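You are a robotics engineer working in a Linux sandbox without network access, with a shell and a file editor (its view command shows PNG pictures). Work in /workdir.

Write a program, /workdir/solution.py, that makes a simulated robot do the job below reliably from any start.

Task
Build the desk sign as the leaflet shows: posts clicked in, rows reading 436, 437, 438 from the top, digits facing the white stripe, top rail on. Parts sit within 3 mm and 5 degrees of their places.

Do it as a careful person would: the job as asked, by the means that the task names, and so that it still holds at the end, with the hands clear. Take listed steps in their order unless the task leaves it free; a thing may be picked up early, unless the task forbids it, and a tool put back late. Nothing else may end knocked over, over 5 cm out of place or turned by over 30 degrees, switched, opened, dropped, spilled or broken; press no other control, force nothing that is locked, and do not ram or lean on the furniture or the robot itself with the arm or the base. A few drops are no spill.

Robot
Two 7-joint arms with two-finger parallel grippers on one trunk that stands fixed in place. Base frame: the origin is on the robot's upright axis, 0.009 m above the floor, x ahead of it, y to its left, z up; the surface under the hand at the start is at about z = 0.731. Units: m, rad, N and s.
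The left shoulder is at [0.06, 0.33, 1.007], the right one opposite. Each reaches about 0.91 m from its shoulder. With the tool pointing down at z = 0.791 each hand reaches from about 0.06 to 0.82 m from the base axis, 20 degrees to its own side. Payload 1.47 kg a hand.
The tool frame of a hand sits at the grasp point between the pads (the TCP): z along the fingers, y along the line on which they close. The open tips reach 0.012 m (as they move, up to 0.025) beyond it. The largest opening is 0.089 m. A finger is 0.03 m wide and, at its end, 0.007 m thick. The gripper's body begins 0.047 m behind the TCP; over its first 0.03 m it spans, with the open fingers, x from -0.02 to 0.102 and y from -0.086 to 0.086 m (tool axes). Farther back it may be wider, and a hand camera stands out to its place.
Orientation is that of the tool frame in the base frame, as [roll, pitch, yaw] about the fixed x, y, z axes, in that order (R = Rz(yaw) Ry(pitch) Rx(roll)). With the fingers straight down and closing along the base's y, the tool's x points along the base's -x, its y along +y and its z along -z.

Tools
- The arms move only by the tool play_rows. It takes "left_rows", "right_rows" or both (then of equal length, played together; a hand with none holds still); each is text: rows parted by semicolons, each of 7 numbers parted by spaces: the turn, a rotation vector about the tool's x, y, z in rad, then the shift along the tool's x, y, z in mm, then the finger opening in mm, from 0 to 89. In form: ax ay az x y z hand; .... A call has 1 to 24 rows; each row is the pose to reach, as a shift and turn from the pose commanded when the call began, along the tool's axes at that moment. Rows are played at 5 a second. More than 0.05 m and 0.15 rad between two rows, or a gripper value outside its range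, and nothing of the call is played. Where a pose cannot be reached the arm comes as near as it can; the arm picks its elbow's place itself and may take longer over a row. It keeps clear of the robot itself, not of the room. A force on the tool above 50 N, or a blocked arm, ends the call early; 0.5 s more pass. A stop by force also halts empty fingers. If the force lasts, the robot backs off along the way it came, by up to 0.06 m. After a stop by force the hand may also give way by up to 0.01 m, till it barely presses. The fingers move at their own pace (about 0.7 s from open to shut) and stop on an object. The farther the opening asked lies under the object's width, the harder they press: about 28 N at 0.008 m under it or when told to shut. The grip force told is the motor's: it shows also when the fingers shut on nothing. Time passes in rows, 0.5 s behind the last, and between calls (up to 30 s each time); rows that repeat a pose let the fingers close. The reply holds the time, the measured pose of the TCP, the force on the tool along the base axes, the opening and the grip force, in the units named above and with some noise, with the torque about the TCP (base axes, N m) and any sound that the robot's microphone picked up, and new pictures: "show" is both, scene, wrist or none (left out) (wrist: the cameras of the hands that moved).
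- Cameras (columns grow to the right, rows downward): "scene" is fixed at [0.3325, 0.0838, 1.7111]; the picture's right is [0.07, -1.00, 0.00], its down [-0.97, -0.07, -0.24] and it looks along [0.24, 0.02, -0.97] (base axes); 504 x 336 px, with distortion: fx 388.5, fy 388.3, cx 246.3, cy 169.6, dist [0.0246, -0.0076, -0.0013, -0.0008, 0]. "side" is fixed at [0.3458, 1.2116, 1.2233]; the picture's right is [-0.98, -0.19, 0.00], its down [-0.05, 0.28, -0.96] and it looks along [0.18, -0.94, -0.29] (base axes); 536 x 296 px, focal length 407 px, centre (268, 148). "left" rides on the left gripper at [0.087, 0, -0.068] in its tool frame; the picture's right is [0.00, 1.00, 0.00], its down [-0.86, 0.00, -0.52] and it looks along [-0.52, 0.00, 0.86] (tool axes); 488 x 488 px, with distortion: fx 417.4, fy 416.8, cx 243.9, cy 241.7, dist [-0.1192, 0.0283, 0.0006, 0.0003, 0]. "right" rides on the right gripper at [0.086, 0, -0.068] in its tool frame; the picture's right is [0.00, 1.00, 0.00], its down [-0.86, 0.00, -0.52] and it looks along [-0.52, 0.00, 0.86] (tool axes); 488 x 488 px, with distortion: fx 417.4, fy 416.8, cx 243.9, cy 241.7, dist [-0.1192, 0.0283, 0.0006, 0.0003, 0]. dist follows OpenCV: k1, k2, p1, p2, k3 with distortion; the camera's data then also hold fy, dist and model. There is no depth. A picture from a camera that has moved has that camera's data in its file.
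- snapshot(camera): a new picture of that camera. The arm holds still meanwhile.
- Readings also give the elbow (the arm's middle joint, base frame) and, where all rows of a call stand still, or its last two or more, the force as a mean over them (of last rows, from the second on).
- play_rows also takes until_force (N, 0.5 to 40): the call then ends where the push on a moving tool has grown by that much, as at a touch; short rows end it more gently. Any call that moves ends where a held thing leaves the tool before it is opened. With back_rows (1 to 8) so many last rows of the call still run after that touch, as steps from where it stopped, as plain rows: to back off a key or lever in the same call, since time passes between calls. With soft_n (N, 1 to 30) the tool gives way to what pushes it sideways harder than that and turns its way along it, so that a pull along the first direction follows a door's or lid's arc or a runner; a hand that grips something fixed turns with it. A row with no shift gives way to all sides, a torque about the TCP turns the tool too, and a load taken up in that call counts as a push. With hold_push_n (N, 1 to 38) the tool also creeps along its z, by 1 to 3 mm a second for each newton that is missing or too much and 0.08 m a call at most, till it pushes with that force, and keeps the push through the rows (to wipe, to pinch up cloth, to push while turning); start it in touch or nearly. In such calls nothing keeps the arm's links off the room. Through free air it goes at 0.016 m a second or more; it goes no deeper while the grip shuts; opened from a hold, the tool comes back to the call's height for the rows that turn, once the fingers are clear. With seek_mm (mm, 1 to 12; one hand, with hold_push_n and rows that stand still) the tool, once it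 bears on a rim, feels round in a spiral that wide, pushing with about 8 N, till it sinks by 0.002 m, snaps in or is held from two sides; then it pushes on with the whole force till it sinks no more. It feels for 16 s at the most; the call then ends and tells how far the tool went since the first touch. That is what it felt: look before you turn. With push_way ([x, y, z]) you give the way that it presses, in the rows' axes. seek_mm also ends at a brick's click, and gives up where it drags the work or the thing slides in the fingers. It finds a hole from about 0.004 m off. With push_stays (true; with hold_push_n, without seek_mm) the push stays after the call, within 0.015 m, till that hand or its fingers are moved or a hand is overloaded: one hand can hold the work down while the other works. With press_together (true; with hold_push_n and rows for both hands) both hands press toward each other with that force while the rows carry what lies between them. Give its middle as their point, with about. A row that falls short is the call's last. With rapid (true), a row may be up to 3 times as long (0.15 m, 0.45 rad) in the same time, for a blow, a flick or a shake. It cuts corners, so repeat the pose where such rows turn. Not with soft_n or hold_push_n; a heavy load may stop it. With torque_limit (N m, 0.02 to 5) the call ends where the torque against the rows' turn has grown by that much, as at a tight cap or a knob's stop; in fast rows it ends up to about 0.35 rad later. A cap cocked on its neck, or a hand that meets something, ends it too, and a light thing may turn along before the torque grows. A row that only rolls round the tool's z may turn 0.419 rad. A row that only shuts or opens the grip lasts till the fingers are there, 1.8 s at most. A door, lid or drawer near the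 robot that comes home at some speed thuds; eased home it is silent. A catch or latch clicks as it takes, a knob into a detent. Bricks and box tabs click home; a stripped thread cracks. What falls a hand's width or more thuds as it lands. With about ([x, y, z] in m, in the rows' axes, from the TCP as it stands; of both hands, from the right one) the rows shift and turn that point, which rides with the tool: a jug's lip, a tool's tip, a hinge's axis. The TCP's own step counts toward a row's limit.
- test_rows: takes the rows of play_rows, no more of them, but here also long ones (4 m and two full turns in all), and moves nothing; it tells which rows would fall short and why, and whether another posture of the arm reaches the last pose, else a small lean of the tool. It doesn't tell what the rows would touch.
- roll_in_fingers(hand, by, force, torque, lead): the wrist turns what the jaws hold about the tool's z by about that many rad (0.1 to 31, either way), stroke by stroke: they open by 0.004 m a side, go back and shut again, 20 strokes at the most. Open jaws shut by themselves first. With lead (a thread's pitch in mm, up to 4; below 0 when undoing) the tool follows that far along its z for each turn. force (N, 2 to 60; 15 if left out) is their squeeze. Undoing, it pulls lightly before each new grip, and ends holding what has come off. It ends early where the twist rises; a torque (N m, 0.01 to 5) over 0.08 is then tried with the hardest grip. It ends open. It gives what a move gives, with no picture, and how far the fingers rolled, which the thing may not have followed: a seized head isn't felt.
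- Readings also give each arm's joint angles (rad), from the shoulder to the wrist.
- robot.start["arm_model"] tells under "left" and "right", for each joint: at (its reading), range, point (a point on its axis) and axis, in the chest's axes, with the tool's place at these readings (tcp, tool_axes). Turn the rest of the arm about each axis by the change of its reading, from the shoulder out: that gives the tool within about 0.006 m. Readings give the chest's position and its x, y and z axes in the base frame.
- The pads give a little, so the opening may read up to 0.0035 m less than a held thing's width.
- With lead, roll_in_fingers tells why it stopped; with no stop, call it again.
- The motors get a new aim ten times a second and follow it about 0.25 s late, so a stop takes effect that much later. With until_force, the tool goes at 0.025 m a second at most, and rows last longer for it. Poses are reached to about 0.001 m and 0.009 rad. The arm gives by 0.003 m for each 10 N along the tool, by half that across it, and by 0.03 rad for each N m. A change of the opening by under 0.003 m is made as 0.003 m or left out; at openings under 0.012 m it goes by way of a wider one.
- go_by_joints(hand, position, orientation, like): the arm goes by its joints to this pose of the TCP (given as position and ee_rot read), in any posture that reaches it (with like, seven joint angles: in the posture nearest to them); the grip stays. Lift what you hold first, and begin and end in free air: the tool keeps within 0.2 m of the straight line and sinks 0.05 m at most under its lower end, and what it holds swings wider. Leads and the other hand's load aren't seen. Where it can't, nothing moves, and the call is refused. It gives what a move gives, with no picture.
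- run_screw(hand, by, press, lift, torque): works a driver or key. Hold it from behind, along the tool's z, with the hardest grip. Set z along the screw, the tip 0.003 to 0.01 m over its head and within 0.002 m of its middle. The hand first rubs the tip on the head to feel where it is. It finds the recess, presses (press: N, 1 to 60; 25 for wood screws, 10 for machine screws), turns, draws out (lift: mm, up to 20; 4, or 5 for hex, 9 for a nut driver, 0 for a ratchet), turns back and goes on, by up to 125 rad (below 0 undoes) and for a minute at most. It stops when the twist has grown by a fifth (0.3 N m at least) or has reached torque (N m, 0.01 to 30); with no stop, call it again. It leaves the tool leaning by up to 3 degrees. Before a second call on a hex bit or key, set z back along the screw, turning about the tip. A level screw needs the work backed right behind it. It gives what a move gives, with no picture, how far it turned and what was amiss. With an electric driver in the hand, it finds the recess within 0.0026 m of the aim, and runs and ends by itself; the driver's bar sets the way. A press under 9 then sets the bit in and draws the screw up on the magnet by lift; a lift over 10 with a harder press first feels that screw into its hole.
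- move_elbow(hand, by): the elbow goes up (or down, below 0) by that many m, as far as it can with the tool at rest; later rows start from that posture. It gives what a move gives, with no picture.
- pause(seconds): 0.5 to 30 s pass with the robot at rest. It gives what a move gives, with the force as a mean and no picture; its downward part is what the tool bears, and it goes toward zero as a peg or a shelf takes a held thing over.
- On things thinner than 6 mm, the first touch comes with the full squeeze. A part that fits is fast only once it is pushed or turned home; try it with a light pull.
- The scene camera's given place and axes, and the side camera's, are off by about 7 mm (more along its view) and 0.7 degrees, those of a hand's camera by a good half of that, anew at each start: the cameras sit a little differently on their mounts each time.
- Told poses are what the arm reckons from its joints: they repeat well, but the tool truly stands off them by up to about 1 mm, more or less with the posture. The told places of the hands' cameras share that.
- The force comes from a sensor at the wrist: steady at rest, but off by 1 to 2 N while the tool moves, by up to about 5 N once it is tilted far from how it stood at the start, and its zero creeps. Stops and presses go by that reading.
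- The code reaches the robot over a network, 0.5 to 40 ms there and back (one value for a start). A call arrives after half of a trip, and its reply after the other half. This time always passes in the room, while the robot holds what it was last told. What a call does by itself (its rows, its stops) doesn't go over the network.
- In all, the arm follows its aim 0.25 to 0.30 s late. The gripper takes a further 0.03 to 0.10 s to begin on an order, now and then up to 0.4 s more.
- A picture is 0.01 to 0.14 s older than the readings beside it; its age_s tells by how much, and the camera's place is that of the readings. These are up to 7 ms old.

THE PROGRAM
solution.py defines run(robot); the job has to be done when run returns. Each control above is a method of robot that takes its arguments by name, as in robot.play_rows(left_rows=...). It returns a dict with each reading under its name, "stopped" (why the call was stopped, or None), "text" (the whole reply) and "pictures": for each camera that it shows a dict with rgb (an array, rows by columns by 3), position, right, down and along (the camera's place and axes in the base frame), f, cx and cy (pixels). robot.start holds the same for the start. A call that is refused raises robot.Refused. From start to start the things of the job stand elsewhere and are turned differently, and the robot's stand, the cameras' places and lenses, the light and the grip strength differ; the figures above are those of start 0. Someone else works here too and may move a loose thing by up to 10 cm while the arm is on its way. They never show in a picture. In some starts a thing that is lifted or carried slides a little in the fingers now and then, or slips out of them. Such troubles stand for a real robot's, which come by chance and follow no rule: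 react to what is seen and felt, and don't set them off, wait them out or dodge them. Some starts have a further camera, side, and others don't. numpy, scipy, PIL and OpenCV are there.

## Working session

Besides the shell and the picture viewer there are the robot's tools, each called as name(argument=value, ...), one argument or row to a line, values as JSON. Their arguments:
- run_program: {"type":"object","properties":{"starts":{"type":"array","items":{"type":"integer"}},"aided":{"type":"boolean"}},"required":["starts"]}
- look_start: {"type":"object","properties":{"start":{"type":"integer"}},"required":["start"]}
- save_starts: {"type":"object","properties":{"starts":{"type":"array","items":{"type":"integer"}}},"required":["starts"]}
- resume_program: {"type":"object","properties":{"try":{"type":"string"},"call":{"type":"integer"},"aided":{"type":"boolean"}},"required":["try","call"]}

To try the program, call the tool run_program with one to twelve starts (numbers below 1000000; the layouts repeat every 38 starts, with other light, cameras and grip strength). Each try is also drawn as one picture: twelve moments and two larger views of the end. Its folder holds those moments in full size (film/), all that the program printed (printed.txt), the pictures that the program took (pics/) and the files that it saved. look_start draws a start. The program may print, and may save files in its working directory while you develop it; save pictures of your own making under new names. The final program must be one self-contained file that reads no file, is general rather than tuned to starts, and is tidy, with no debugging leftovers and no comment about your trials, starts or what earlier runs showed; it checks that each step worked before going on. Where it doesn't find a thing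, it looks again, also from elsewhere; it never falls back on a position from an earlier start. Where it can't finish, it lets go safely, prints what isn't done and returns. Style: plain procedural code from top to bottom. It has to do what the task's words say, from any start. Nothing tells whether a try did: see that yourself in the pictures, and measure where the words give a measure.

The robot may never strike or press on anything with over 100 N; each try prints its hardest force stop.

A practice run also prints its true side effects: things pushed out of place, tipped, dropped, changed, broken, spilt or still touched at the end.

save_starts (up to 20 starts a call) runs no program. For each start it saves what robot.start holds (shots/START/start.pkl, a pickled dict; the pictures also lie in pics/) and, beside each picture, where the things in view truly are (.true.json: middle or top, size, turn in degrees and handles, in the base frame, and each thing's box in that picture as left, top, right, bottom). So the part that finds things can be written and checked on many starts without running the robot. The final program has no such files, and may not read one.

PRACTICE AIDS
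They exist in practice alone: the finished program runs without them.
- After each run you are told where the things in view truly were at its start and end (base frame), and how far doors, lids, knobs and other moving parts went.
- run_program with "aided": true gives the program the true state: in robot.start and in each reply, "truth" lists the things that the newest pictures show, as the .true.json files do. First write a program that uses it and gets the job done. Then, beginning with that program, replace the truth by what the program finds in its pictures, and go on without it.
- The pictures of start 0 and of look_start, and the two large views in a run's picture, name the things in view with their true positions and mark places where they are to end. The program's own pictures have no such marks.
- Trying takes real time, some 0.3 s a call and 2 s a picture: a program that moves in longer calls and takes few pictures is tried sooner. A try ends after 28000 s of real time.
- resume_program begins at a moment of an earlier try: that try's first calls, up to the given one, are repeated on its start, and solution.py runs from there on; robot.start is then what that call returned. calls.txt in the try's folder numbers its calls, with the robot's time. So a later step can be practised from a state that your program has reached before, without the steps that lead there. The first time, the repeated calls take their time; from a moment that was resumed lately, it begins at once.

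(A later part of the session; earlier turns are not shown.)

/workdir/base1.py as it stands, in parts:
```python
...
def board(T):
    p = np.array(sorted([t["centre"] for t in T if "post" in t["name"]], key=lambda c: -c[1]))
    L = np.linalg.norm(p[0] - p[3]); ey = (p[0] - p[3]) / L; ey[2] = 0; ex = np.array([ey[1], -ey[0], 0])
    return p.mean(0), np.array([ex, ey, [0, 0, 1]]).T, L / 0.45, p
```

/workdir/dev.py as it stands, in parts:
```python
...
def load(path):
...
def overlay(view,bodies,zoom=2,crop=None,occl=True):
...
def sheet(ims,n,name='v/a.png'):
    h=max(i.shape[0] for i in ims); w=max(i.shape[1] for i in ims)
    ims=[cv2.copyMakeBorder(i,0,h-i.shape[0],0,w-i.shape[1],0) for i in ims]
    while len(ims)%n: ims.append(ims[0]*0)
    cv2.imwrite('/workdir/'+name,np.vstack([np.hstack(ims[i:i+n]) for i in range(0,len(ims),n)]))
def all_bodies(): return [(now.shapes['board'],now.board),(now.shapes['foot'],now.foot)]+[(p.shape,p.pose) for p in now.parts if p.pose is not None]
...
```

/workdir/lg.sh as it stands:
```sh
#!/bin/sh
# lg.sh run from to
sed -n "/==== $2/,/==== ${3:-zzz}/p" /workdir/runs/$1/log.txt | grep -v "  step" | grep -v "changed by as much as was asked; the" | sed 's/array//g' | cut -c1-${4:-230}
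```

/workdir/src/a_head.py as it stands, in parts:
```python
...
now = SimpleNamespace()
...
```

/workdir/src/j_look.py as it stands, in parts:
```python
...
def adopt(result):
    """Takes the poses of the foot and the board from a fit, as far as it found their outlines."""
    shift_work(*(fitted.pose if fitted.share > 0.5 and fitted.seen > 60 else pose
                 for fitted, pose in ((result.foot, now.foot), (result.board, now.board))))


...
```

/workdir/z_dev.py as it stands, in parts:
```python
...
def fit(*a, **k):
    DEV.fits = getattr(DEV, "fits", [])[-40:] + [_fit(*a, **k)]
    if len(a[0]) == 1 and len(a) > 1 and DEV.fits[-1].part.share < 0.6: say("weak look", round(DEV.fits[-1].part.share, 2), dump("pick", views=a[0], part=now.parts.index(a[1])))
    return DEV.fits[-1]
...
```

run_program(
  starts=[2,3,5,0,21,23,24,26,27,28,29,30],
  aided=true,
)

```text
start 2: the program ran to its end; ended at 1438 s after 630 calls; force stops 0; side effects: none; picture: runs/021_start2/film.png
truly, at the start (base frame, m): number four tile middle [0.581, 0.344, 0.776], turned -84.0 degrees; number three tile middle [0.651, 0.414, 0.776], turned -84.0 degrees; number eight tile middle [0.628, -0.079, 0.776], turned -84.0 degrees; number four tile middle [0.665, 0.291, 0.776], turned -84.0 degrees; number three tile middle [0.621, -0.018, 0.776], turned -84.0 degrees; number seven tile middle [0.705, -0.071, 0.776], turned -84.0 degrees; number four tile middle [0.712, -0.132, 0.776], turned -84.0 degrees; number three tile middle [0.588, 0.283, 0.776], turned -84.0 degrees; number six tile middle [0.658, 0.353, 0.776], turned -84.0 degrees; sign top rail middle [0.603, 0.179, 0.763], turned -170.0 degrees; grooved post middle [0.732, 0.388,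 0.832], turned -84.0 degrees; grooved post middle [0.739, 0.324, 0.832], turned -84.0 degrees; grooved post middle [0.779, -0.025, 0.832], turned -84.0 degrees; grooved post middle [0.786, -0.089, 0.832], turned -84.0 degrees; number two tile middle [0.574, 0.405, 0.776], turned -84.0 degrees; propagator deck middle [0.653, -0.594, 0.756], turned -84.0 degrees
truly, at the end (base frame, m): number four tile middle [0.734, 0.2, 0.842], turned -84.0 degrees; number three tile middle [0.74, 0.148, 0.884], turned -83.0 degrees; number eight tile middle [0.746, 0.094, 0.799], turned -83.0 degrees; number four tile middle [0.734, 0.201, 0.799], turned -84.0 degrees; number three tile middle [0.74, 0.148, 0.842], turned -84.0 degrees; number seven tile middle [0.746, 0.094, 0.842], turned -84.0 degrees; number four tile middle [0.734, 0.2, 0.884], turned -84.0 degrees; number three tile middle [0.74, 0.148, 0.799], turned -84.0 degrees; number six tile middle [0.746, 0.094, 0.884], turned -83.0 degrees; sign top rail middle [0.74, 0.147, 0.915], turned 96.0 degrees; grooved post middle [0.731, 0.227, 0.839], turned -84.0 degrees; grooved post middle [0.737, 0.174, 0.839], turned -83.0 degrees; grooved post middle [0.743, 0.121, 0.839], turned -84.0 degrees; grooved post middle [0.749, 0.068, 0.839], turned -84.0 degrees; number two tile middle [0.574, 0.405, 0.776], turned -84.0 degrees
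post 4: it has not gone home
the 4 of 438: it slipped out of the fingers
the top rail: it slipped out of the fingers
the top rail: the foot has been moved
the top rail: the foot has been moved
the top rail: the foot has been moved
the top rail: the foot has been moved
the top rail: the foot has been moved
the top rail: the foot has been moved
the top rail: the foot has been moved
the top rail: the foot has been moved
Giving up: the top rail is not in.
Not done: the top rail.
t 1437.8 calls 630

start 3: the program ran to its end; ended at 1430 s after 576 calls; force stops 0; side effects: none; picture: runs/021_start3/film.png
truly, at the start (base frame, m): number four tile middle [0.572, 0.302, 0.779], turned -94.0 degrees; number three tile middle [0.649, 0.355, 0.779], turned -94.0 degrees; number eight tile middle [0.546, -0.101, 0.779], turned -94.0 degrees; number four tile middle [0.642, 0.238, 0.779], turned -94.0 degrees; number three tile middle [0.549, -0.043, 0.779], turned -94.0 degrees; number seven tile middle [0.619, -0.106, 0.779], turned -94.0 degrees; number four tile middle [0.615, -0.164, 0.779], turned -94.0 degrees; number three tile middle [0.568, 0.243, 0.779], turned -94.0 degrees; number six tile middle [0.646, 0.297, 0.779], turned -94.0 degrees; sign top rail middle [0.58, -0.162, 0.767], turned -91.0 degrees; grooved post middle [0.721, 0.317, 0.832], turned -94.0 degrees; grooved post middle [0.717, 0.257, 0.832], turned -94.0 degrees; grooved post middle [0.695, -0.075, 0.832], turned -94.0 degrees; grooved post middle [0.691, -0.136, 0.832], turned -94.0 degrees; filler cap middle [0.516, -0.305, 0.758], turned 86.0 degrees; purple cutting middle [0.492, -0.384, 0.806], turned 166.0 degrees
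truly, at the end (base frame, m): number four tile middle [0.691, 0.142, 0.842], turned -94.0 degrees; number three tile middle [0.687, 0.092, 0.882], turned -93.0 degrees; number eight tile middle [0.684, 0.042, 0.802], turned -94.0 degrees; number four tile middle [0.691, 0.142, 0.802], turned -94.0 degrees; number three tile middle [0.688, 0.092, 0.802], turned -94.0 degrees; number seven tile middle [0.685, 0.042, 0.842], turned -94.0 degrees; number four tile middle [0.691, 0.143, 0.882], turned -94.0 degrees; number three tile middle [0.688, 0.092, 0.842], turned -94.0 degrees; number six tile middle [0.685, 0.041, 0.882], turned -94.0 degrees; sign top rail middle [0.688, 0.092, 0.912], turned -94.0 degrees; grooved post middle [0.693, 0.167, 0.839], turned -93.0 degrees; grooved post middle [0.689, 0.117, 0.839], turned -94.0 degrees; grooved post middle [0.686, 0.067, 0.839], turned -94.0 degrees; grooved post middle [0.683, 0.016, 0.839], turned -94.0 degrees; purple cutting middle [0.492, -0.384, 0.806], turned 166.0 degrees; green cutting middle [0.561, -0.388, 0.806], turned 86.0 degrees
post 2: it is not where it was
the top rail: the foot has been moved
the top rail: the foot has been moved
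the top rail: the foot has been moved
the top rail: the foot has been moved
the top rail: the foot has been moved
the top rail: the foot has been moved
the top rail: the foot has been moved
the top rail: the foot has been moved
the top rail: the foot has been moved
Giving up: the top rail is not in.
Not done: the top rail.
t 1430.0 calls 576

start 5: the program ran to its end; ended at 2932 s after 978 calls; force stops 0; side effects: none; picture: runs/021_start5/film.png
truly, at the start (base frame, m): number four tile middle [0.602, 0.247, 0.772], turned -92.0 degrees; number three tile middle [0.676, 0.301, 0.772], turned -92.0 degrees; number eight tile middle [0.588, -0.145, 0.772], turned -92.0 degrees; number four tile middle [0.672, 0.187, 0.772], turned -92.0 degrees; number three tile middle [0.59, -0.088, 0.772], turned -92.0 degrees; number seven tile middle [0.659, -0.147, 0.772], turned -92.0 degrees; number four tile middle [0.657, -0.204, 0.772], turned -92.0 degrees; number three tile middle [0.6, 0.19, 0.772], turned -92.0 degrees; number six tile middle [0.674, 0.244, 0.772], turned -92.0 degrees; sign top rail middle [0.601, 0.051, 0.761], turned -92.0 degrees; grooved post middle [0.746, 0.266, 0.824], turned -92.0 degrees; grooved post middle [0.744, 0.207, 0.824], turned -92.0 degrees; grooved post middle [0.732, -0.116, 0.824], turned -92.0 degrees; grooved post middle [0.73, -0.174, 0.824], turned -92.0 degrees; number five tile middle [0.661, -0.091, 0.772], turned -92.0 degrees; filler cap middle [0.562, -0.355, 0.751], turned 88.0 degrees
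truly, at the end (base frame, m): number four tile middle [0.699, -0.089, 0.838], turned 50.0 degrees; number three tile middle [0.735, -0.053, 0.874], turned 50.0 degrees; number eight tile middle [0.757, -0.013, 0.794], turned 50.0 degrees; number four tile middle [0.694, -0.087, 0.799], turned 49.0 degrees; number three tile middle [0.725, -0.05, 0.796], turned 50.0 degrees; number seven tile middle [0.762, -0.014, 0.833], turned 50.0 degrees; number four tile middle [0.704, -0.09, 0.877], turned 50.0 degrees; number three tile middle [0.73, -0.051, 0.835], turned 50.0 degrees; number six tile middle [0.767, -0.015, 0.872], turned 50.0 degrees; sign top rail middle [0.827, 0.079, 0.754], turned -91.0 degrees; grooved post middle [0.682, -0.107, 0.837], turned 50.0 degrees; grooved post middle [0.714, -0.07, 0.834], turned 50.0 degrees; grooved post middle [0.745, -0.032, 0.832], turned 50.0 degrees; grooved post middle [0.777, 0.005, 0.829], turned 49.0 degrees; purple cutting middle [0.548, -0.435, 0.796], turned 168.0 degrees; green cutting middle [0.612, -0.437, 0.796], turned 88.0 degrees
the 3 of 436: it slipped out of the fingers
the top rail: the foot has been moved
the top rail: the fingers met something on the way to it
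the top rail: the foot has been moved
the top rail: the foot has been moved
the top rail: the foot has been moved
the top rail: the foot has been moved
the top rail: the foot has been moved
the top rail: the foot has been moved
looking round: the right hand fell short
the top rail: the foot has been moved
Giving up: the top rail is not in.
Not done: the top rail.
t 2932.3 calls 978

start 0: the program ran to its end; ended at 1120 s after 577 calls; force stops 0; side effects: none; picture: runs/021_start0/film.png
truly, at the start (base frame, m): number four tile middle [0.547, 0.296, 0.76], turned -93.0 degrees; number three tile middle [0.619, 0.349, 0.76], turned -93.0 degrees; number eight tile middle [0.528, -0.086, 0.76], turned -93.0 degrees; number four tile middle [0.614, 0.238, 0.76], turned -93.0 degrees; number three tile middle [0.531, -0.031, 0.76], turned -93.0 degrees; number seven tile middle [0.598, -0.09, 0.76], turned -93.0 degrees; number four tile middle [0.595, -0.145, 0.76], turned -93.0 degrees; number three tile middle [0.544, 0.241, 0.76], turned -93.0 degrees; number six tile middle [0.617, 0.293, 0.76], turned -93.0 degrees; sign top rail middle [0.514, 0.089, 0.748], turned 88.0 degrees; grooved post middle [0.688, 0.314, 0.81], turned -93.0 degrees; grooved post middle [0.685, 0.256, 0.81], turned -93.0 degrees; grooved post middle [0.669, -0.059, 0.81], turned -93.0 degrees; grooved post middle [0.667, -0.117, 0.81], turned -93.0 degrees; number two tile middle [0.549, 0.352, 0.76], turned -93.0 degrees; filler cap middle [0.498, -0.301, 0.74], turned 87.0 degrees
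truly, at the end (base frame, m): number four tile middle [0.662, 0.147, 0.819], turned -93.0 degrees; number three tile middle [0.66, 0.099, 0.858], turned -93.0 degrees; number eight tile middle [0.657, 0.051, 0.781], turned -93.0 degrees; number four tile middle [0.662, 0.147, 0.781], turned -93.0 degrees; number three tile middle [0.66, 0.099, 0.819], turned -93.0 degrees; number seven tile middle [0.658, 0.052, 0.819], turned -93.0 degrees; number four tile middle [0.662, 0.147, 0.858], turned -93.0 degrees; number three tile middle [0.66, 0.1, 0.781], turned -92.0 degrees; number six tile middle [0.657, 0.051, 0.858], turned -93.0 degrees; sign top rail middle [0.66, 0.1, 0.885], turned 87.0 degrees; grooved post middle [0.663, 0.171, 0.817], turned -93.0 degrees; grooved post middle [0.661, 0.123, 0.817], turned -93.0 degrees; grooved post middle [0.659, 0.075, 0.817], turned -93.0 degrees; grooved post middle [0.656, 0.027, 0.817], turned -93.0 degrees; purple cutting middle [0.478, -0.38, 0.787], turned 167.0 degrees; green cutting middle [0.545, -0.383, 0.787], turned 87.0 degrees
the 8 of 438: it does not go in
the 3 of 437: it does not go in
The sign is built.
t 1120.0 calls 577

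start 21: the program ran to its end; ended at 1533 s after 604 calls; force stops 0; side effects: none; picture: runs/021_start21/film.png
truly, at the start (base frame, m): number four tile middle [0.55, 0.212, 0.775], turned -88.0 degrees; number three tile middle [0.617, 0.27, 0.775], turned -88.0 degrees; number eight tile middle [0.567, -0.168, 0.775], turned -88.0 degrees; number four tile middle [0.622, 0.16, 0.775], turned -88.0 degrees; number three tile middle [0.565, -0.113, 0.775], turned -88.0 degrees; number seven tile middle [0.636, -0.165, 0.775], turned -88.0 degrees; number four tile middle [0.639, -0.22, 0.775], turned -88.0 degrees; number three tile middle [0.553, 0.157, 0.775], turned -88.0 degrees; number six tile middle [0.62, 0.215, 0.775], turned -88.0 degrees; sign top rail middle [0.53, 0.045, 0.763], turned 18.0 degrees; grooved post middle [0.688, 0.242, 0.824], turned -88.0 degrees; grooved post middle [0.69, 0.185, 0.824], turned -88.0 degrees; grooved post middle [0.704, -0.129, 0.824], turned -88.0 degrees; grooved post middle [0.707, -0.186, 0.824], turned -88.0 degrees; number two tile middle [0.548, 0.267, 0.775], turned -88.0 degrees; sign parts board middle [0.623, 0.025, 0.758], turned -88.0 degrees
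truly, at the end (base frame, m): 
the top rail: the foot has been moved
the top rail: the fingers met something on the way to it
the top rail: no hand can get at it
the top rail: no hand can get at it
the top rail: no hand can get at it
the top rail: no hand can get at it
the top rail: no hand can get at it
the top rail: no hand can get at it
the top rail: no hand can get at it
Giving up: the top rail is not in.
Not done: the top rail.
t 1532.6 calls 604

start 23: the program ran to its end; ended at 2149 s after 739 calls; force stops 0; side effects: none; picture: runs/021_start23/film.png
truly, at the start (base frame, m): number four tile middle [0.583, 0.267, 0.763], turned -93.0 degrees; number three tile middle [0.657, 0.319, 0.763], turned -93.0 degrees; number eight tile middle [0.56, -0.115, 0.763], turned -93.0 degrees; number four tile middle [0.65, 0.208, 0.763], turned -93.0 degrees; number three tile middle [0.564, -0.06, 0.763], turned -93.0 degrees; number seven tile middle [0.63, -0.12, 0.763], turned -93.0 degrees; number four tile middle [0.627, -0.175, 0.763], turned -93.0 degrees; number three tile middle [0.58, 0.212, 0.763], turned -93.0 degrees; number six tile middle [0.653, 0.263, 0.763], turned -93.0 degrees; sign top rail middle [0.519, 0.058, 0.749], turned -134.0 degrees; grooved post middle [0.725, 0.283, 0.813], turned -93.0 degrees; grooved post middle [0.721, 0.226, 0.813], turned -93.0 degrees; grooved post middle [0.702, -0.09, 0.813], turned -93.0 degrees; grooved post middle [0.699, -0.148, 0.813], turned -93.0 degrees; number five tile middle [0.634, -0.064, 0.763], turned -93.0 degrees; number two tile middle [0.587, 0.323, 0.763], turned -93.0 degrees
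truly, at the end (base frame, m): number four tile middle [0.732, 0.161, 0.821], turned 28.0 degrees; number three tile middle [0.777, 0.183, 0.857], turned 28.0 degrees; number eight tile middle [0.814, 0.205, 0.777], turned 28.0 degrees; number four tile middle [0.73, 0.161, 0.783], turned 28.0 degrees; number three tile middle [0.775, 0.183, 0.818], turned 28.0 degrees; number seven tile middle [0.817, 0.206, 0.816], turned 28.0 degrees; number four tile middle [0.735, 0.161, 0.86], turned 28.0 degrees; number three tile middle [0.772, 0.183, 0.78], turned 28.0 degrees; number six tile middle [0.82, 0.206, 0.854], turned 28.0 degrees; sign top rail middle [0.841, 0.097, 0.742], turned 83.0 degrees; grooved post middle [0.711, 0.15, 0.821], turned 28.0 degrees; grooved post middle [0.753, 0.172, 0.818], turned 28.0 degrees; grooved post middle [0.796, 0.194, 0.815], turned 27.0 degrees; grooved post middle [0.838, 0.217, 0.812], turned 28.0 degrees; desk sign leaflet middle [0.954, 0.131, 0.864], turned -93.0 degrees; sign foot middle [0.77, 0.183, 0.751], turned 28.0 degrees
the top rail: the foot has been moved
the top rail: the fingers did not close on it
the top rail: the foot has been moved
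the top rail: no hand can get at it
the top rail: the fingers met something on the way to it
the top rail: the foot has been moved
the top rail: no hand can get at it
the top rail: no hand can get at it
looking round: no free way for the left hand
looking round: no free way for the left hand
the top rail: the cameras can't get at it
standing back: no free way for the left hand
Giving up: the top rail is not in.
Not done: the top rail.
taking the left hand clear: no free way for the left hand
taking the left hand clear: no free way for the left hand
taking the left hand clear: no free way for the left hand
taking the left hand clear did not work out.
t 2149.4 calls 739

start 24: the program ran to its end; ended at 1940 s after 718 calls; force stops 1, the hardest at 56 N; side effects: none; picture: runs/021_start24/film.png
truly, at the start (base frame, m): number four tile middle [0.534, 0.215, 0.762], turned -92.0 degrees; number three tile middle [0.614, 0.273, 0.762], turned -92.0 degrees; number eight tile middle [0.517, -0.208, 0.762], turned -92.0 degrees; number four tile middle [0.609, 0.151, 0.762], turned -92.0 degrees; number three tile middle [0.519, -0.146, 0.762], turned -92.0 degrees; number seven tile middle [0.594, -0.211, 0.762], turned -92.0 degrees; number four tile middle [0.591, -0.272, 0.762], turned -92.0 degrees; number three tile middle [0.531, 0.154, 0.762], turned -92.0 degrees; number six tile middle [0.611, 0.212, 0.762], turned -92.0 degrees; sign top rail middle [0.516, 0.036, 0.75], turned 137.0 degrees; grooved post middle [0.689, 0.235, 0.818], turned -92.0 degrees; grooved post middle [0.687, 0.172, 0.818], turned -92.0 degrees; grooved post middle [0.673, -0.177, 0.818], turned -92.0 degrees; grooved post middle [0.67, -0.24,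 0.818], turned -92.0 degrees; number five tile middle [0.596, -0.149, 0.762], turned -92.0 degrees; number two tile middle [0.536, 0.276, 0.762], turned -92.0 degrees
truly, at the end (base frame, m): number four tile middle [0.641, 0.13, 0.832], turned 84.0 degrees; number three tile middle [0.655, 0.181, 0.873], turned 84.0 degrees; number eight tile middle [0.644, 0.235, 0.791], turned 84.0 degrees; number four tile middle [0.632, 0.131, 0.791], turned 84.0 degrees; number three tile middle [0.646, 0.182, 0.832], turned 84.0 degrees; number seven tile middle [0.652, 0.235, 0.832], turned 84.0 degrees; number four tile middle [0.649, 0.129, 0.873], turned 84.0 degrees; number three tile middle [0.638, 0.184, 0.791], turned 84.0 degrees; number six tile middle [0.661, 0.234, 0.873], turned 84.0 degrees; sign top rail middle [0.806, 0.042, 0.739], turned 85.0 degrees; grooved post middle [0.637, 0.103, 0.83], turned 84.0 degrees; grooved post middle [0.642, 0.156, 0.83], turned 83.0 degrees; grooved post middle [0.648, 0.209, 0.829], turned -96.0 degrees; grooved post middle [0.654, 0.261, 0.829], turned 84.0 degrees; purple cutting middle [0.485, -0.482, 0.782], turned 168.0 degrees; green cutting middle [0.546, -0.485, 0.782], turned 88.0 degrees
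post 3: it is not where it was
the top rail: the foot has been moved
the top rail: the foot has been moved
the top rail: the foot has been moved
the top rail: the foot has been moved
the top rail: the foot has been moved
the top rail: the foot has been moved
the top rail: the foot has been moved
the top rail: the foot has been moved
the top rail: the foot has been moved
Giving up: the top rail is not in.
Not done: the top rail.
t 1939.8 calls 718

start 26: the program ran to its end; ended at 1453 s after 587 calls; force stops 0; side effects: none; picture: runs/021_start26/film.png
truly, at the start (base frame, m): number four tile middle [0.527, 0.258, 0.767], turned -84.0 degrees; number three tile middle [0.597, 0.327, 0.767], turned -84.0 degrees; number eight tile middle [0.573, -0.163, 0.767], turned -84.0 degrees; number four tile middle [0.611, 0.205, 0.767], turned -84.0 degrees; number three tile middle [0.566, -0.102, 0.767], turned -84.0 degrees; number seven tile middle [0.649, -0.155, 0.767], turned -84.0 degrees; number four tile middle [0.656, -0.216, 0.767], turned -84.0 degrees; number three tile middle [0.534, 0.197, 0.767], turned -84.0 degrees; number six tile middle [0.604, 0.266, 0.767], turned -84.0 degrees; sign top rail middle [0.537, -0.014, 0.755], turned 173.0 degrees; grooved post middle [0.678, 0.301, 0.823], turned -84.0 degrees; grooved post middle [0.685, 0.237, 0.823], turned -84.0 degrees; grooved post middle [0.722, -0.11, 0.823], turned -84.0 degrees; grooved post middle [0.729, -0.173, 0.823], turned -84.0 degrees; number two tile middle [0.521, 0.319, 0.767], turned -84.0 degrees; number five tile middle [0.643, -0.094, 0.767], turned -84.0 degrees
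truly, at the end (base frame, m): number four tile middle [0.679, 0.114, 0.833], turned -84.0 degrees; number three tile middle [0.684, 0.061, 0.876], turned -84.0 degrees; number eight tile middle [0.69, 0.009, 0.791], turned -84.0 degrees; number four tile middle [0.679, 0.114, 0.791], turned -84.0 degrees; number three tile middle [0.685, 0.061, 0.791], turned -84.0 degrees; number seven tile middle [0.69, 0.009, 0.833], turned -84.0 degrees; number four tile middle [0.678, 0.114, 0.876], turned -84.0 degrees; number three tile middle [0.684, 0.062, 0.833], turned -84.0 degrees; number six tile middle [0.69, 0.009, 0.876], turned -84.0 degrees; sign top rail middle [0.685, 0.061, 0.906], turned 96.0 degrees; grooved post middle [0.676, 0.141, 0.831], turned -85.0 degrees; grooved post middle [0.682, 0.088, 0.831], turned -84.0 degrees; grooved post middle [0.687, 0.035, 0.831], turned -85.0 degrees; grooved post middle [0.693, -0.017, 0.831], turned -84.0 degrees; purple cutting middle [0.57, -0.441, 0.793], turned 176.0 degrees; number two tile middle [0.521, 0.319, 0.767], turned -84.0 degrees
post 2: it is not where it was
the top rail: the foot has been moved
the top rail: the foot has been moved
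the top rail: the foot has been moved
the top rail: the foot has been moved
the top rail: the foot has been moved
the top rail: the foot has been moved
the top rail: the foot has been moved
the top rail: the foot has been moved
the top rail: the foot has been moved
Giving up: the top rail is not in.
Not done: the top rail.
t 1453.0 calls 587

start 27: the program ran to its end; ended at 1451 s after 505 calls; force stops 0; side effects: none; picture: runs/021_start27/film.png
truly, at the start (base frame, m): number four tile middle [0.569, 0.222, 0.774], turned -95.0 degrees; number three tile middle [0.645, 0.273, 0.774], turned -95.0 degrees; number eight tile middle [0.535, -0.173, 0.774], turned -95.0 degrees; number four tile middle [0.636, 0.158, 0.774], turned -95.0 degrees; number three tile middle [0.54, -0.116, 0.774], turned -95.0 degrees; number seven tile middle [0.607, -0.18, 0.774], turned -95.0 degrees; number four tile middle [0.603, -0.237, 0.774], turned -95.0 degrees; number three tile middle [0.564, 0.164, 0.774], turned -95.0 degrees; number six tile middle [0.641, 0.215, 0.774], turned -95.0 degrees; sign top rail middle [0.542, -0.002, 0.762], turned -176.0 degrees; grooved post middle [0.715, 0.234, 0.826], turned -95.0 degrees; grooved post middle [0.71, 0.175, 0.826], turned -95.0 degrees; grooved post middle [0.682, -0.151, 0.826], turned -95.0 degrees; grooved post middle [0.677, -0.21, 0.826], turned -95.0 degrees; number five tile middle [0.612, -0.122, 0.774], turned -95.0 degrees; number two tile middle [0.573, 0.279, 0.774], turned -95.0 degrees
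truly, at the end (base frame, m): number four tile middle [0.683, 0.062, 0.836], turned -95.0 degrees; number three tile middle [0.645, 0.273, 0.774], turned -95.0 degrees; number eight tile middle [0.674, -0.036, 0.796], turned -96.0 degrees; number four tile middle [0.682, 0.063, 0.796], turned -94.0 degrees; number three tile middle [0.678, 0.013, 0.836], turned -95.0 degrees; number seven tile middle [0.628, -0.203, 0.763], turned -122.0 degrees; number four tile middle [0.602, -0.238, 0.774], turned -94.0 degrees; number three tile middle [0.678, 0.013, 0.796], turned -95.0 degrees; number six tile middle [0.641, 0.216, 0.774], turned -95.0 degrees; sign top rail middle [0.542, -0.002, 0.762], turned -176.0 degrees; grooved post middle [0.685, 0.087, 0.833], turned -95.0 degrees; grooved post middle [0.68, 0.038, 0.833], turned -95.0 degrees; grooved post middle [0.676, -0.011, 0.833], turned -95.0 degrees; grooved post middle [0.672, -0.061, 0.833], turned 86.0 degrees; purple cutting middle [0.482, -0.459, 0.798], turned 165.0 degrees; green cutting middle [0.546, -0.465, 0.798], turned 85.0 degrees
the 7 of 437: it slipped out of the fingers
the 7 of 437: no hand can get at it
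the 7 of 437: no hand can get at it
the 7 of 437: no hand can get at it
the 7 of 437: no hand can get at it
the 7 of 437: no hand can get at it
the 7 of 437: no hand can get at it
the 7 of 437: no hand can get at it
the 7 of 437: no hand can get at it
Giving up: the 7 of 437 is not in.
Not done: the 7 of 437, the 4 of 436, the 3 of 436, the 6 of 436, the top rail.
t 1451.3 calls 505

start 28: the program ran to its end; ended at 1457 s after 613 calls; force stops 0; side effects: none; picture: runs/021_start28/film.png
truly, at the start (base frame, m): number four tile middle [0.533, 0.247, 0.773], turned -90.0 degrees; number three tile middle [0.608, 0.307, 0.773], turned -90.0 degrees; number eight tile middle [0.534, -0.166, 0.773], turned -90.0 degrees; number four tile middle [0.608, 0.187, 0.773], turned -90.0 degrees; number three tile middle [0.534, -0.106, 0.773], turned -90.0 degrees; number seven tile middle [0.609, -0.166, 0.773], turned -90.0 degrees; number four tile middle [0.609, -0.226, 0.773], turned -90.0 degrees; number three tile middle [0.533, 0.187, 0.773], turned -90.0 degrees; number six tile middle [0.608, 0.247, 0.773], turned -90.0 degrees; sign top rail middle [0.504, 0.063, 0.76], turned -125.0 degrees; grooved post middle [0.683, 0.273, 0.827], turned -90.0 degrees; grooved post middle [0.684, 0.211, 0.827], turned -90.0 degrees; grooved post middle [0.684, -0.13, 0.827], turned -90.0 degrees; grooved post middle [0.685, -0.192, 0.827], turned -90.0 degrees; number two tile middle [0.533, 0.307, 0.773], turned -90.0 degrees; number five tile middle [0.609, -0.106, 0.773], turned -90.0 degrees
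truly, at the end (base frame, m): number four tile middle [0.665, 0.092, 0.837], turned -90.0 degrees; number three tile middle [0.665, 0.04, 0.878], turned -89.0 degrees; number eight tile middle [0.666, -0.011, 0.796], turned -90.0 degrees; number four tile middle [0.665, 0.092, 0.796], turned -89.0 degrees; number three tile middle [0.666, 0.041, 0.796], turned -90.0 degrees; number seven tile middle [0.666, -0.01, 0.837], turned -90.0 degrees; number four tile middle [0.665, 0.093, 0.878], turned -89.0 degrees; number three tile middle [0.665, 0.041, 0.837], turned -90.0 degrees; number six tile middle [0.665, -0.011, 0.878], turned -90.0 degrees; sign top rail middle [0.665, 0.041, 0.908], turned 90.0 degrees; grooved post middle [0.665, 0.118, 0.834], turned -90.0 degrees; grooved post middle [0.665, 0.067, 0.834], turned -90.0 degrees; grooved post middle [0.665, 0.015, 0.834], turned -89.0 degrees; grooved post middle [0.666, -0.037, 0.834], turned -90.0 degrees; purple cutting middle [0.505, -0.447, 0.797], turned 170.0 degrees; green cutting middle [0.571, -0.447, 0.797], turned 90.0 degrees
post 2: it has not gone home
the top rail: the foot has been moved
the top rail: the foot has been moved
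the top rail: the foot has been moved
the top rail: the foot has been moved
the top rail: the foot has been moved
the top rail: the foot has been moved
the top rail: the foot has been moved
the top rail: the foot has been moved
the top rail: the foot has been moved
Giving up: the top rail is not in.
Not done: the top rail.
t 1457.1 calls 613

start 29: the program ran to its end; ended at 1537 s after 628 calls; force stops 0; side effects: none; picture: runs/021_start29/film.png
truly, at the start (base frame, m): number four tile middle [0.549, 0.381, 0.764], turned -85.0 degrees; number three tile middle [0.612, 0.441, 0.764], turned -85.0 degrees; number eight tile middle [0.581, 0.012, 0.764], turned -85.0 degrees; number four tile middle [0.621, 0.333, 0.764], turned -85.0 degrees; number three tile middle [0.576, 0.066, 0.764], turned -85.0 degrees; number seven tile middle [0.648, 0.018, 0.764], turned -85.0 degrees; number four tile middle [0.653, -0.036, 0.764], turned -85.0 degrees; number three tile middle [0.554, 0.328, 0.764], turned -85.0 degrees; number six tile middle [0.617, 0.387, 0.764], turned -85.0 degrees; sign top rail middle [0.524, 0.202, 0.752], turned -29.0 degrees; grooved post middle [0.682, 0.416, 0.812], turned -85.0 degrees; grooved post middle [0.687, 0.36, 0.812], turned -85.0 degrees; grooved post middle [0.713, 0.056, 0.812], turned -85.0 degrees; grooved post middle [0.717, 0.001, 0.812], turned -85.0 degrees; number two tile middle [0.545, 0.435, 0.764], turned -85.0 degrees; filler cap middle [0.577, -0.211, 0.744], turned 95.0 degrees
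truly, at the end (base frame, m): number four tile middle [0.68, 0.253, 0.821], turned -85.0 degrees; number three tile middle [0.684, 0.207, 0.858], turned -85.0 degrees; number eight tile middle [0.688, 0.16, 0.784], turned -85.0 degrees; number four tile middle [0.68, 0.253, 0.784], turned -85.0 degrees; number three tile middle [0.684, 0.207, 0.821], turned -85.0 degrees; number seven tile middle [0.688, 0.161, 0.821], turned -85.0 degrees; number four tile middle [0.68, 0.253, 0.858], turned -85.0 degrees; number three tile middle [0.683, 0.207, 0.784], turned -85.0 degrees; number six tile middle [0.688, 0.161, 0.858], turned -85.0 degrees; sign top rail middle [0.684, 0.206, 0.885], turned -85.0 degrees; grooved post middle [0.678, 0.276, 0.819], turned -87.0 degrees; grooved post middle [0.682, 0.23, 0.819], turned -86.0 degrees; grooved post middle [0.685, 0.184, 0.819], turned -85.0 degrees; grooved post middle [0.689, 0.138, 0.819], turned -85.0 degrees; number two tile middle [0.545, 0.435, 0.764], turned -85.0 degrees; purple cutting middle [0.574, -0.292, 0.788], turned 175.0 degrees
the top rail: the foot has been moved
the top rail: it is not where it was
the top rail: the foot has been moved
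the top rail: the foot has been moved
the top rail: the foot has been moved
the top rail: the foot has been moved
the top rail: the foot has been moved
the top rail: the foot has been moved
the top rail: the foot has been moved
Giving up: the top rail is not in.
Not done: the top rail.
t 1537.0 calls 628

start 30: the program ran to its end; ended at 1548 s after 562 calls; force stops 0; side effects: none; picture: runs/021_start30/film.png
truly, at the start (base frame, m): number four tile middle [0.562, 0.289, 0.762], turned -86.0 degrees; number three tile middle [0.628, 0.35, 0.762], turned -86.0 degrees; number eight tile middle [0.588, -0.092, 0.762], turned -86.0 degrees; number four tile middle [0.635, 0.239, 0.762], turned -86.0 degrees; number three tile middle [0.584, -0.037, 0.762], turned -86.0 degrees; number seven tile middle [0.657, -0.087, 0.762], turned -86.0 degrees; number four tile middle [0.661, -0.143, 0.762], turned -86.0 degrees; number three tile middle [0.565, 0.234, 0.762], turned -86.0 degrees; number six tile middle [0.631, 0.294, 0.762], turned -86.0 degrees; sign top rail middle [0.619, -0.073, 0.751], turned -87.0 degrees; grooved post middle [0.699, 0.323, 0.813], turned -86.0 degrees; grooved post middle [0.703, 0.266, 0.813], turned -86.0 degrees; grooved post middle [0.724, -0.049, 0.813], turned -86.0 degrees; grooved post middle [0.728, -0.106, 0.813], turned -86.0 degrees; number two tile middle [0.558, 0.345, 0.762], turned -86.0 degrees; sign parts board middle [0.639, 0.103, 0.746], turned -86.0 degrees
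truly, at the end (base frame, m): number four tile middle [0.694, 0.154, 0.822], turned -86.0 degrees; number three tile middle [0.696, 0.107, 0.86], turned -86.0 degrees; number eight tile middle [0.7, 0.06, 0.784], turned -86.0 degrees; number four tile middle [0.694, 0.154, 0.784], turned -86.0 degrees; number three tile middle [0.697, 0.107, 0.822], turned -86.0 degrees; number seven tile middle [0.7, 0.06, 0.822], turned -86.0 degrees; number four tile middle [0.693, 0.155, 0.86], turned -86.0 degrees; number three tile middle [0.697, 0.107, 0.784], turned -86.0 degrees; number six tile middle [0.671, 0.236, 0.746], turned -84.0 degrees; sign top rail middle [0.619, -0.073, 0.751], turned -87.0 degrees; grooved post middle [0.692, 0.179, 0.819], turned -86.0 degrees; grooved post middle [0.695, 0.131, 0.819], turned -86.0 degrees; grooved post middle [0.698, 0.083, 0.819], turned -85.0 degrees; grooved post middle [0.702, 0.035, 0.819], turned -86.0 degrees; purple cutting middle [0.58, -0.389, 0.785], turned 174.0 degrees; number two tile middle [0.558, 0.345, 0.762], turned -86.0 degrees
the 6 of 436: it slipped out of the fingers
the 6 of 436: no hand can get at it
the 6 of 436: no hand can get at it
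the 6 of 436: no hand can get at it
the 6 of 436: no hand can get at it
the 6 of 436: no hand can get at it
the 6 of 436: no hand can get at it
the 6 of 436: no hand can get at it
the 6 of 436: no hand can get at it
Giving up: the 6 of 436 is not in.
Not done: the 6 of 436, the top rail.
t 1547.9 calls 562
```

```bash
cd /workdir; ./lg.sh 021_start3 "the top rail" zzz 200 | head -24; echo; ./lg.sh 021_start23 "the top rail" zzz 220 | head -40
```

```text
 909.2 c408  >install ==== the top rail
 909.2 c408    <rank_grasps [(3.1, 'left', ([ 0., -6., 22.]), [0.0, 0.26, -0.97], [0.0, 0.97, 0.26])] cpu 1.8
 920.6 c412    >close_in left look 99 [ -90.2 -260.7  -14.1    0.4   -0.3 -177.4] est-true [ 1.3  0.5 -0.5] tilt 0
 925.3 c414     <slide_to True left [ 0.3 -0.5 -0.4  4.1  2.6  0.9] F [ 0.3 -0.1  0.6] cpu 0.0
 927.1 c415    <close_in width 22.1 of 22.2 cpu 0.0
 939.3 c421    <measure d051 foot [ 0.4 -0.2  0. ] moved [-0.9  0.5 -0.7  0.1 -0.   0.4] at [  0.7   1.  166.4  -0.6   0.1 179.6] fits [(53, 0.88), (53, 0.88)] est-true [ 0.2  0.4 -0. ] tilt 0 cpu 2.7
 944.1 c424    <measure d052 foot [ 0.5 -0.1  0.1] moved [ 0.  -0.1 -0.2 -0.1 -0.1 -0.1] at [  -0.5   -0.4  142.2   -0.6    0.4 -180. ] fits [(70, 0.95), (70, 0.95)] est-true [ 0.1  1.3 -0.2] tilt 1 c
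 949.2 c425    <slide_to True left [-0.1  0.1 -2.5  5.1  1.6  1.5] F [-1.1  0.7  3.1] cpu 0.0
 953.2 c429    >sight_foot 
 988.2 c440    !seen_in_place the foot has been moved
 988.2 c440   >find rail
1019.2 c448    >sight_foot 
1044.3 c457    !find the foot has been moved
1044.3 c457   >find rail
1074.5 c465    >sight_foot 
1098.2 c474    !find the foot has been moved
1098.2 c474   >find rail
1128.6 c482    >sight_foot 
1151.8 c491    !find the foot has been moved
1151.8 c491   >find rail
1181.9 c499    >sight_foot 
1207.8 c508    !find the foot has been moved
1207.8 c508   >find rail
1238.8 c516    >sight_foot 

 825.9 c395  >install ==== the top rail
 825.9 c395    <rank_grasps [(3.1, 'left', ([ 0.,  6., 22.]), [0.0, -0.26, -0.97], [0.0, -0.97, 0.26])] cpu 1.7
 843.4 c400    >close_in left look 98 [-175.   -21.2  -16.6   -8.9   -2.7  139.2] est-true [-1.3 -0.8 -0. ] tilt 7
 848.1 c402     <slide_to True left [-0.5 -0.3 -0.   3.2  1.7 -1.9] F [-0.2 -1.  -0.1] cpu 0.0
 849.0 c403    <close_in width 21.3 of 21.1 cpu 0.0
 866.3 c411    <measure d050 foot [ 0.   0.2 -0. ] moved [ 0.2 -0.2  0.7  0.4  0.   0. ] at [  0.1  -0.  158.    0.   -0.4  -0. ] fits [(62, 0.89), (63, 0.9)] est-true [-0.3 -1.   0.4] tilt 0 cpu 3.0
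 871.2 c414    <measure d051 foot [0.1 0.2 0. ] moved [-0.2  0.1 -0.2 -0.1  0.  -0. ] at [  0.2  -0.5 135.3  -0.   -0.3  -0.1] fits [(71, 0.96), (72, 0.96)] est-true [-0.1 -0.5  0.7] tilt 0 cpu 2.8
 876.1 c415    <slide_to True left [-0.6  0.1 -2.  -0.4 -6.7 -0.2] F [ 0.4 -0.6  2. ] cpu 0.0
 880.0 c419   <seen_in_place d052 True [  0.6  -0.1 123.5   0.   -0.   -0.1] 95 est-true [-0.9 -1.2 -0.2] tilt 0 cpu 1.2
 880.0 c419    >press 
 891.4 c423     <slide_to False left [-0.3 -0.1 -5.2  1.6  0.9 -1.9] F [-0.1 -0.8  0.3] cpu 0.0
 898.6 c431    <press clicked False gaps [0.003, 0.088] tilts [8, 0] cpu 0.7
 898.6 c433     >sight_foot 
 935.7 c447     !seen_in_place the foot has been moved
 935.7 c447    !settle the foot has been moved
 935.7 c447   >find rail
 948.1 c453    >search d054 far
 948.1 c453    <search [(33, 0.55, ([236., -23., -12.,  -0.,  -5.,  -1.])), (30, 0.53, ([236., -22., -11.,   0.,  -6.,  -0.])), (29, 0.52, ([236., -23., -12.,  -0.,  -5.,  -1.]))] cpu 12.6
 985.3 c461    >search d055 near
 985.3 c461    <search [(36, 0.65, ([224., -21.,  -5.,  91.,  -0., 155.])), (33, 0.54, ([221., -21.,  -5., 107.,  -0., 144.])), (33, 0.54, ([221., -21.,  -5., 107.,  -0., 144.]))] cpu 12.0
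 985.3 c461   <find [223.7 -20.9  -5.   90.7  -0.3 155.1] known False est-true [ -81.7    0.9 -129.6] tilt 34 cpu 32.0
 985.3 c461    <rank_grasps [(13.7, 'left', ([ 23., -48.,   0.]), [-1.0, 0.0, 0.0], [-0.0, -1.0, 0.0])] cpu 2.4
1005.5 c462    reply ['heard: thud'] [-1.2 -1.6 -0.4] [-0.4  0.2  0. ]
1005.5 c463    >close_in left look 84 [223.4 -19.8  -4.9  89.8  -0.1 155.2] est-true [-114.9   17.    18.4] tilt 0
1010.1 c465     <slide_to True left [-0.4 -0.3 -0.8 -2.2 -4.9 -3.8] F [-0.6 -1.5 -0.4] cpu 0.0
1016.0 c468     !close_in the fingers did not close on it
1016.0 c468    !bring the fingers did not close on it
1030.3 c472   >find rail
1049.7 c479    >search d056 far
1049.7 c479    <search [(45, 0.6, ([ 235.,  -28.,   -7., -146.,    1.,  104.])), (45, 0.64, ([227., -23.,  -6.,   1.,  87.,  -0.])), (44, 0.6, ([ 235.,  -21.,   -7., -146.,    1.,  104.]))] cpu 12.5
1086.8 c487    >search d057 near
1086.8 c487    <search [(41, 0.57, ([ 235.,  -28.,   -8., -147.,    1.,  103.])), (39, 0.56, ([ 236.,  -18.,   -8., -147.,    1.,  103.])), (35, 0.6, ([232., -11., -11., 130.,  -1., 124.]))] cpu 13.3
1122.1 c496    >search d058 far
1122.1 c496    <search [(107, 0.97, ([339., -32., -24.,  -0.,   0., 175.])), (107, 0.97, ([339., -32., -24.,  -0.,   0., 175.])), (107, 0.97, ([339., -32., -24.,  -0.,   0., 175.]))] cpu 11.6
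1158.8 c504    >search d059 near
1158.8 c504    <search [(7, 0.58, ([269., -80.,  56.,  60.,  87.,  83.])), (2, 0.36, ([339., -32., -23.,   1.,  -1., 176.])), (1, 0.43, ([256., -85.,  58.,  66.,  97.,  78.]))] cpu 11.8
1182.7 c510    >search d060 far
1182.7 c510    <search [(-13, 0.24, ([223., -16.,  -6., 122.,   3., 129.])), (-17, 0.26, ([222., -17.,  -7.,  99.,   1., 149.])), (-17, 0.21, ([ 218.,  -17.,   -8., -127.,    2., -128.]))] cpu 12.8
1227.2 c520    >sight_foot 
1272.2 c536    !find the foot has been moved
```

View /workdir/runs/021_start23/film.png

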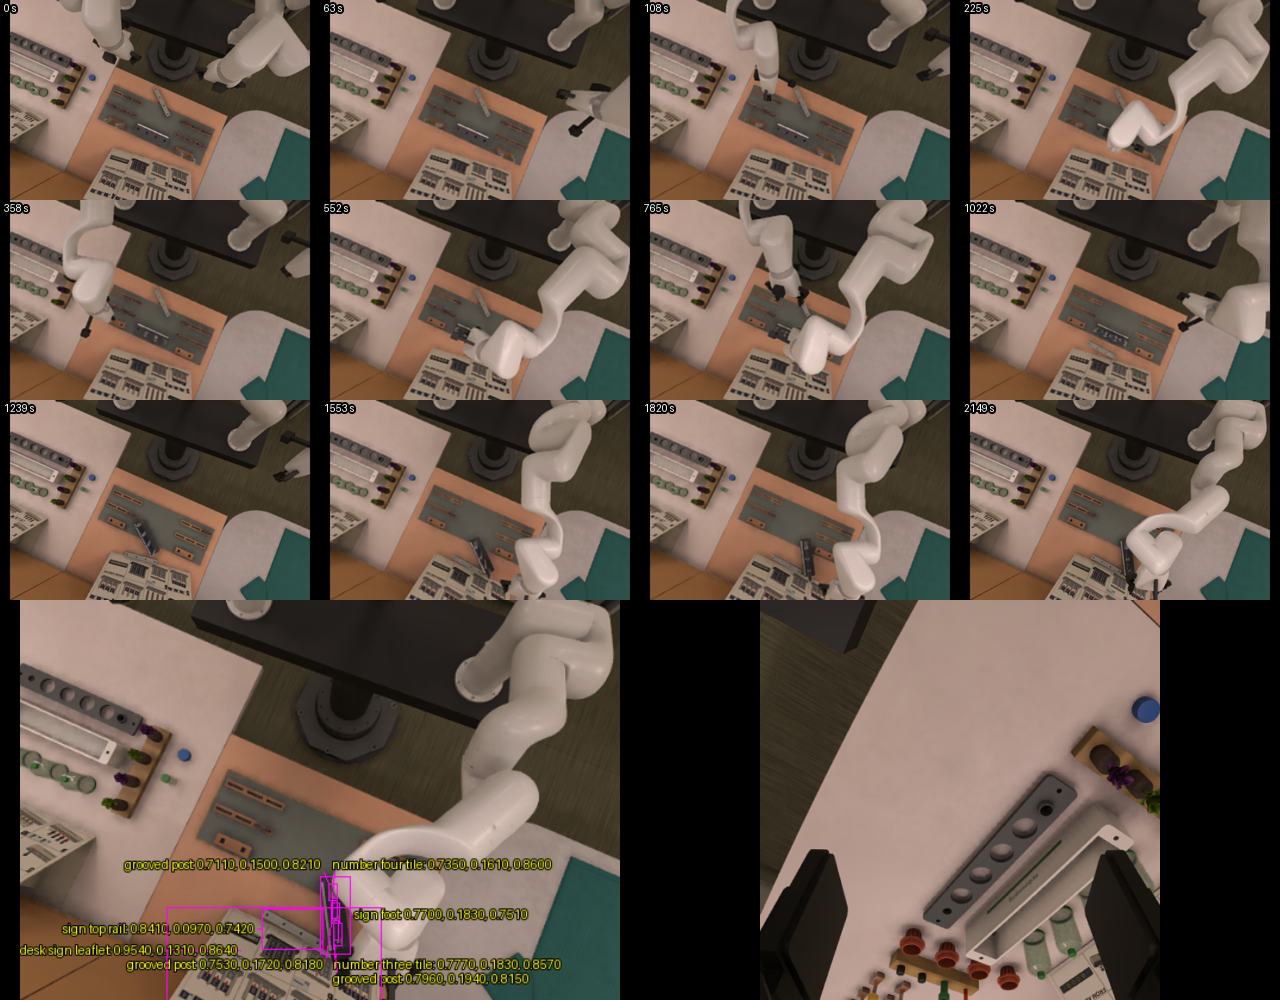

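```bash
cd /workdir && cat > t19.py <<'EOF'
exec(open('dev.py').read())
for run in sys.argv[1:]:
    out=[]
    for f in sorted(glob.glob('runs/%s/d*_seen.pkl'%run))[:19]:
        D,V,part=load(f[:-4]); part.pose=None
        r=max((fit(V,start=s) for s in (6,2)),key=lambda r:r.foot.merit+r.board.merit)
        S=[p for p in now.parts if p.seated]
        for p in S: p.seated=False
        q=fit(V,start=2)
        out.append('%s%d %.2f/%d|%.2f/%d'%(part.kind[0],len(S),r.foot.share,r.foot.seen,q.foot.share,q.foot.seen))
    print(run,'  '.join(out))
EOF
python t19.py 021_start3 021_start23 021_start0 021_start24; cat > t20.py <<'EOF'
exec(open('dev.py').read())
ims=[]
for f in sys.argv[1:]:
    D,V,part=load('runs/'+f)
    if 'seen' in glob.glob('runs/'+f+'*')[0]: part.pose=None; r=fit(V,start=2); adopt(r); print(r.foot.share)
    ims+=[overlay(v,all_bodies(),2) for v in V]
sheet([cv2.resize(i,(700,700),interpolation=cv2.INTER_AREA) for i in ims],2)
EOF
python t20.py 021_start3/d053
```

```text
021_start3 p0 0.83/548|0.83/548  p0 0.72/219|0.72/219  p1 0.75/614|0.83/359  p1 0.78/600|0.82/378  p2 0.76/912|0.81/475  p2 0.74/906|0.80/437  p3 0.81/1195|0.74/354  p3 0.80/264|0.67/128  t4 0.84/1197|0.79/320  t5 0.81/1403|0.82/365  t6 0.85/1345|0.89/260  t7 0.86/1264|0.83/294  t8 0.82/1412|0.84/328  t9 0.85/1408|0.94/281  t10 0.84/1398|0.94/342  t11 0.78/1521|0.84/348  t12 0.83/1453|0.95/280  r13 0.47/1580|0.72/332
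021_start23 p0 0.78/557|0.78/557  p0 0.71/281|0.71/281  p1 0.77/698|0.83/435  p1 0.66/312|0.67/186  p2 0.80/1009|0.79/449  p2 0.83/604|0.78/237  p3 0.82/1236|0.78/343  p3 0.81/1314|0.73/340  t4 0.83/1220|0.79/322  t5 0.83/1394|0.81/364  t6 0.85/1353|0.87/261  t7 0.86/1266|0.83/295  t8 0.81/1425|0.83/346  t9 0.84/1398|0.91/333  t10 0.84/1442|0.91/345  t11 0.81/1549|0.90/326  t12 0.84/1438|0.91/244  r13 0.53/1597|0.89/350  r13 0.38/581|0.77/180
021_start0 p0 0.80/561|0.80/561  p0 0.82/564|0.82/564  p1 0.74/634|0.82/378  p1 0.78/625|0.82/403  p2 0.75/1001|0.76/445  p2 0.76/1044|0.79/450  p3 0.81/1005|0.74/386  p3 0.78/280|0.66/132  t4 0.86/1332|0.87/328  t5 0.83/1415|0.83/361  t6 0.83/1373|0.85/303  t7 0.86/1343|0.86/327  t8 0.88/1423|0.94/342  t9 0.86/1372|0.94/293  t10 0.86/1413|0.96/358  t11 0.83/1456|0.94/347  t12 0.82/1444|0.93/295  r13 0.53/1570|0.94/347  r13 0.56/1498|0.91/347
021_start24 p0 0.81/540|0.81/540  p0 0.81/282|0.81/282  p1 0.76/804|0.82/466  p1 0.74/331|0.82/206  p2 0.82/899|0.82/471  p2 0.81/876|0.81/427  p3 0.82/772|0.78/280  p3 0.80/737|0.77/284  t4 0.83/1206|0.83/318  t5 0.86/1426|0.91/348  t6 0.85/1349|0.84/334  t7 0.82/1242|0.84/286  t8 0.84/1453|0.94/328  t9 0.83/1291|0.87/289  t10 0.82/1310|0.93/249  t11 0.81/1296|0.96/309  t12 0.82/1373|0.95/272  r13 0.47/1488|0.77/350
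0.4733712897553474
```

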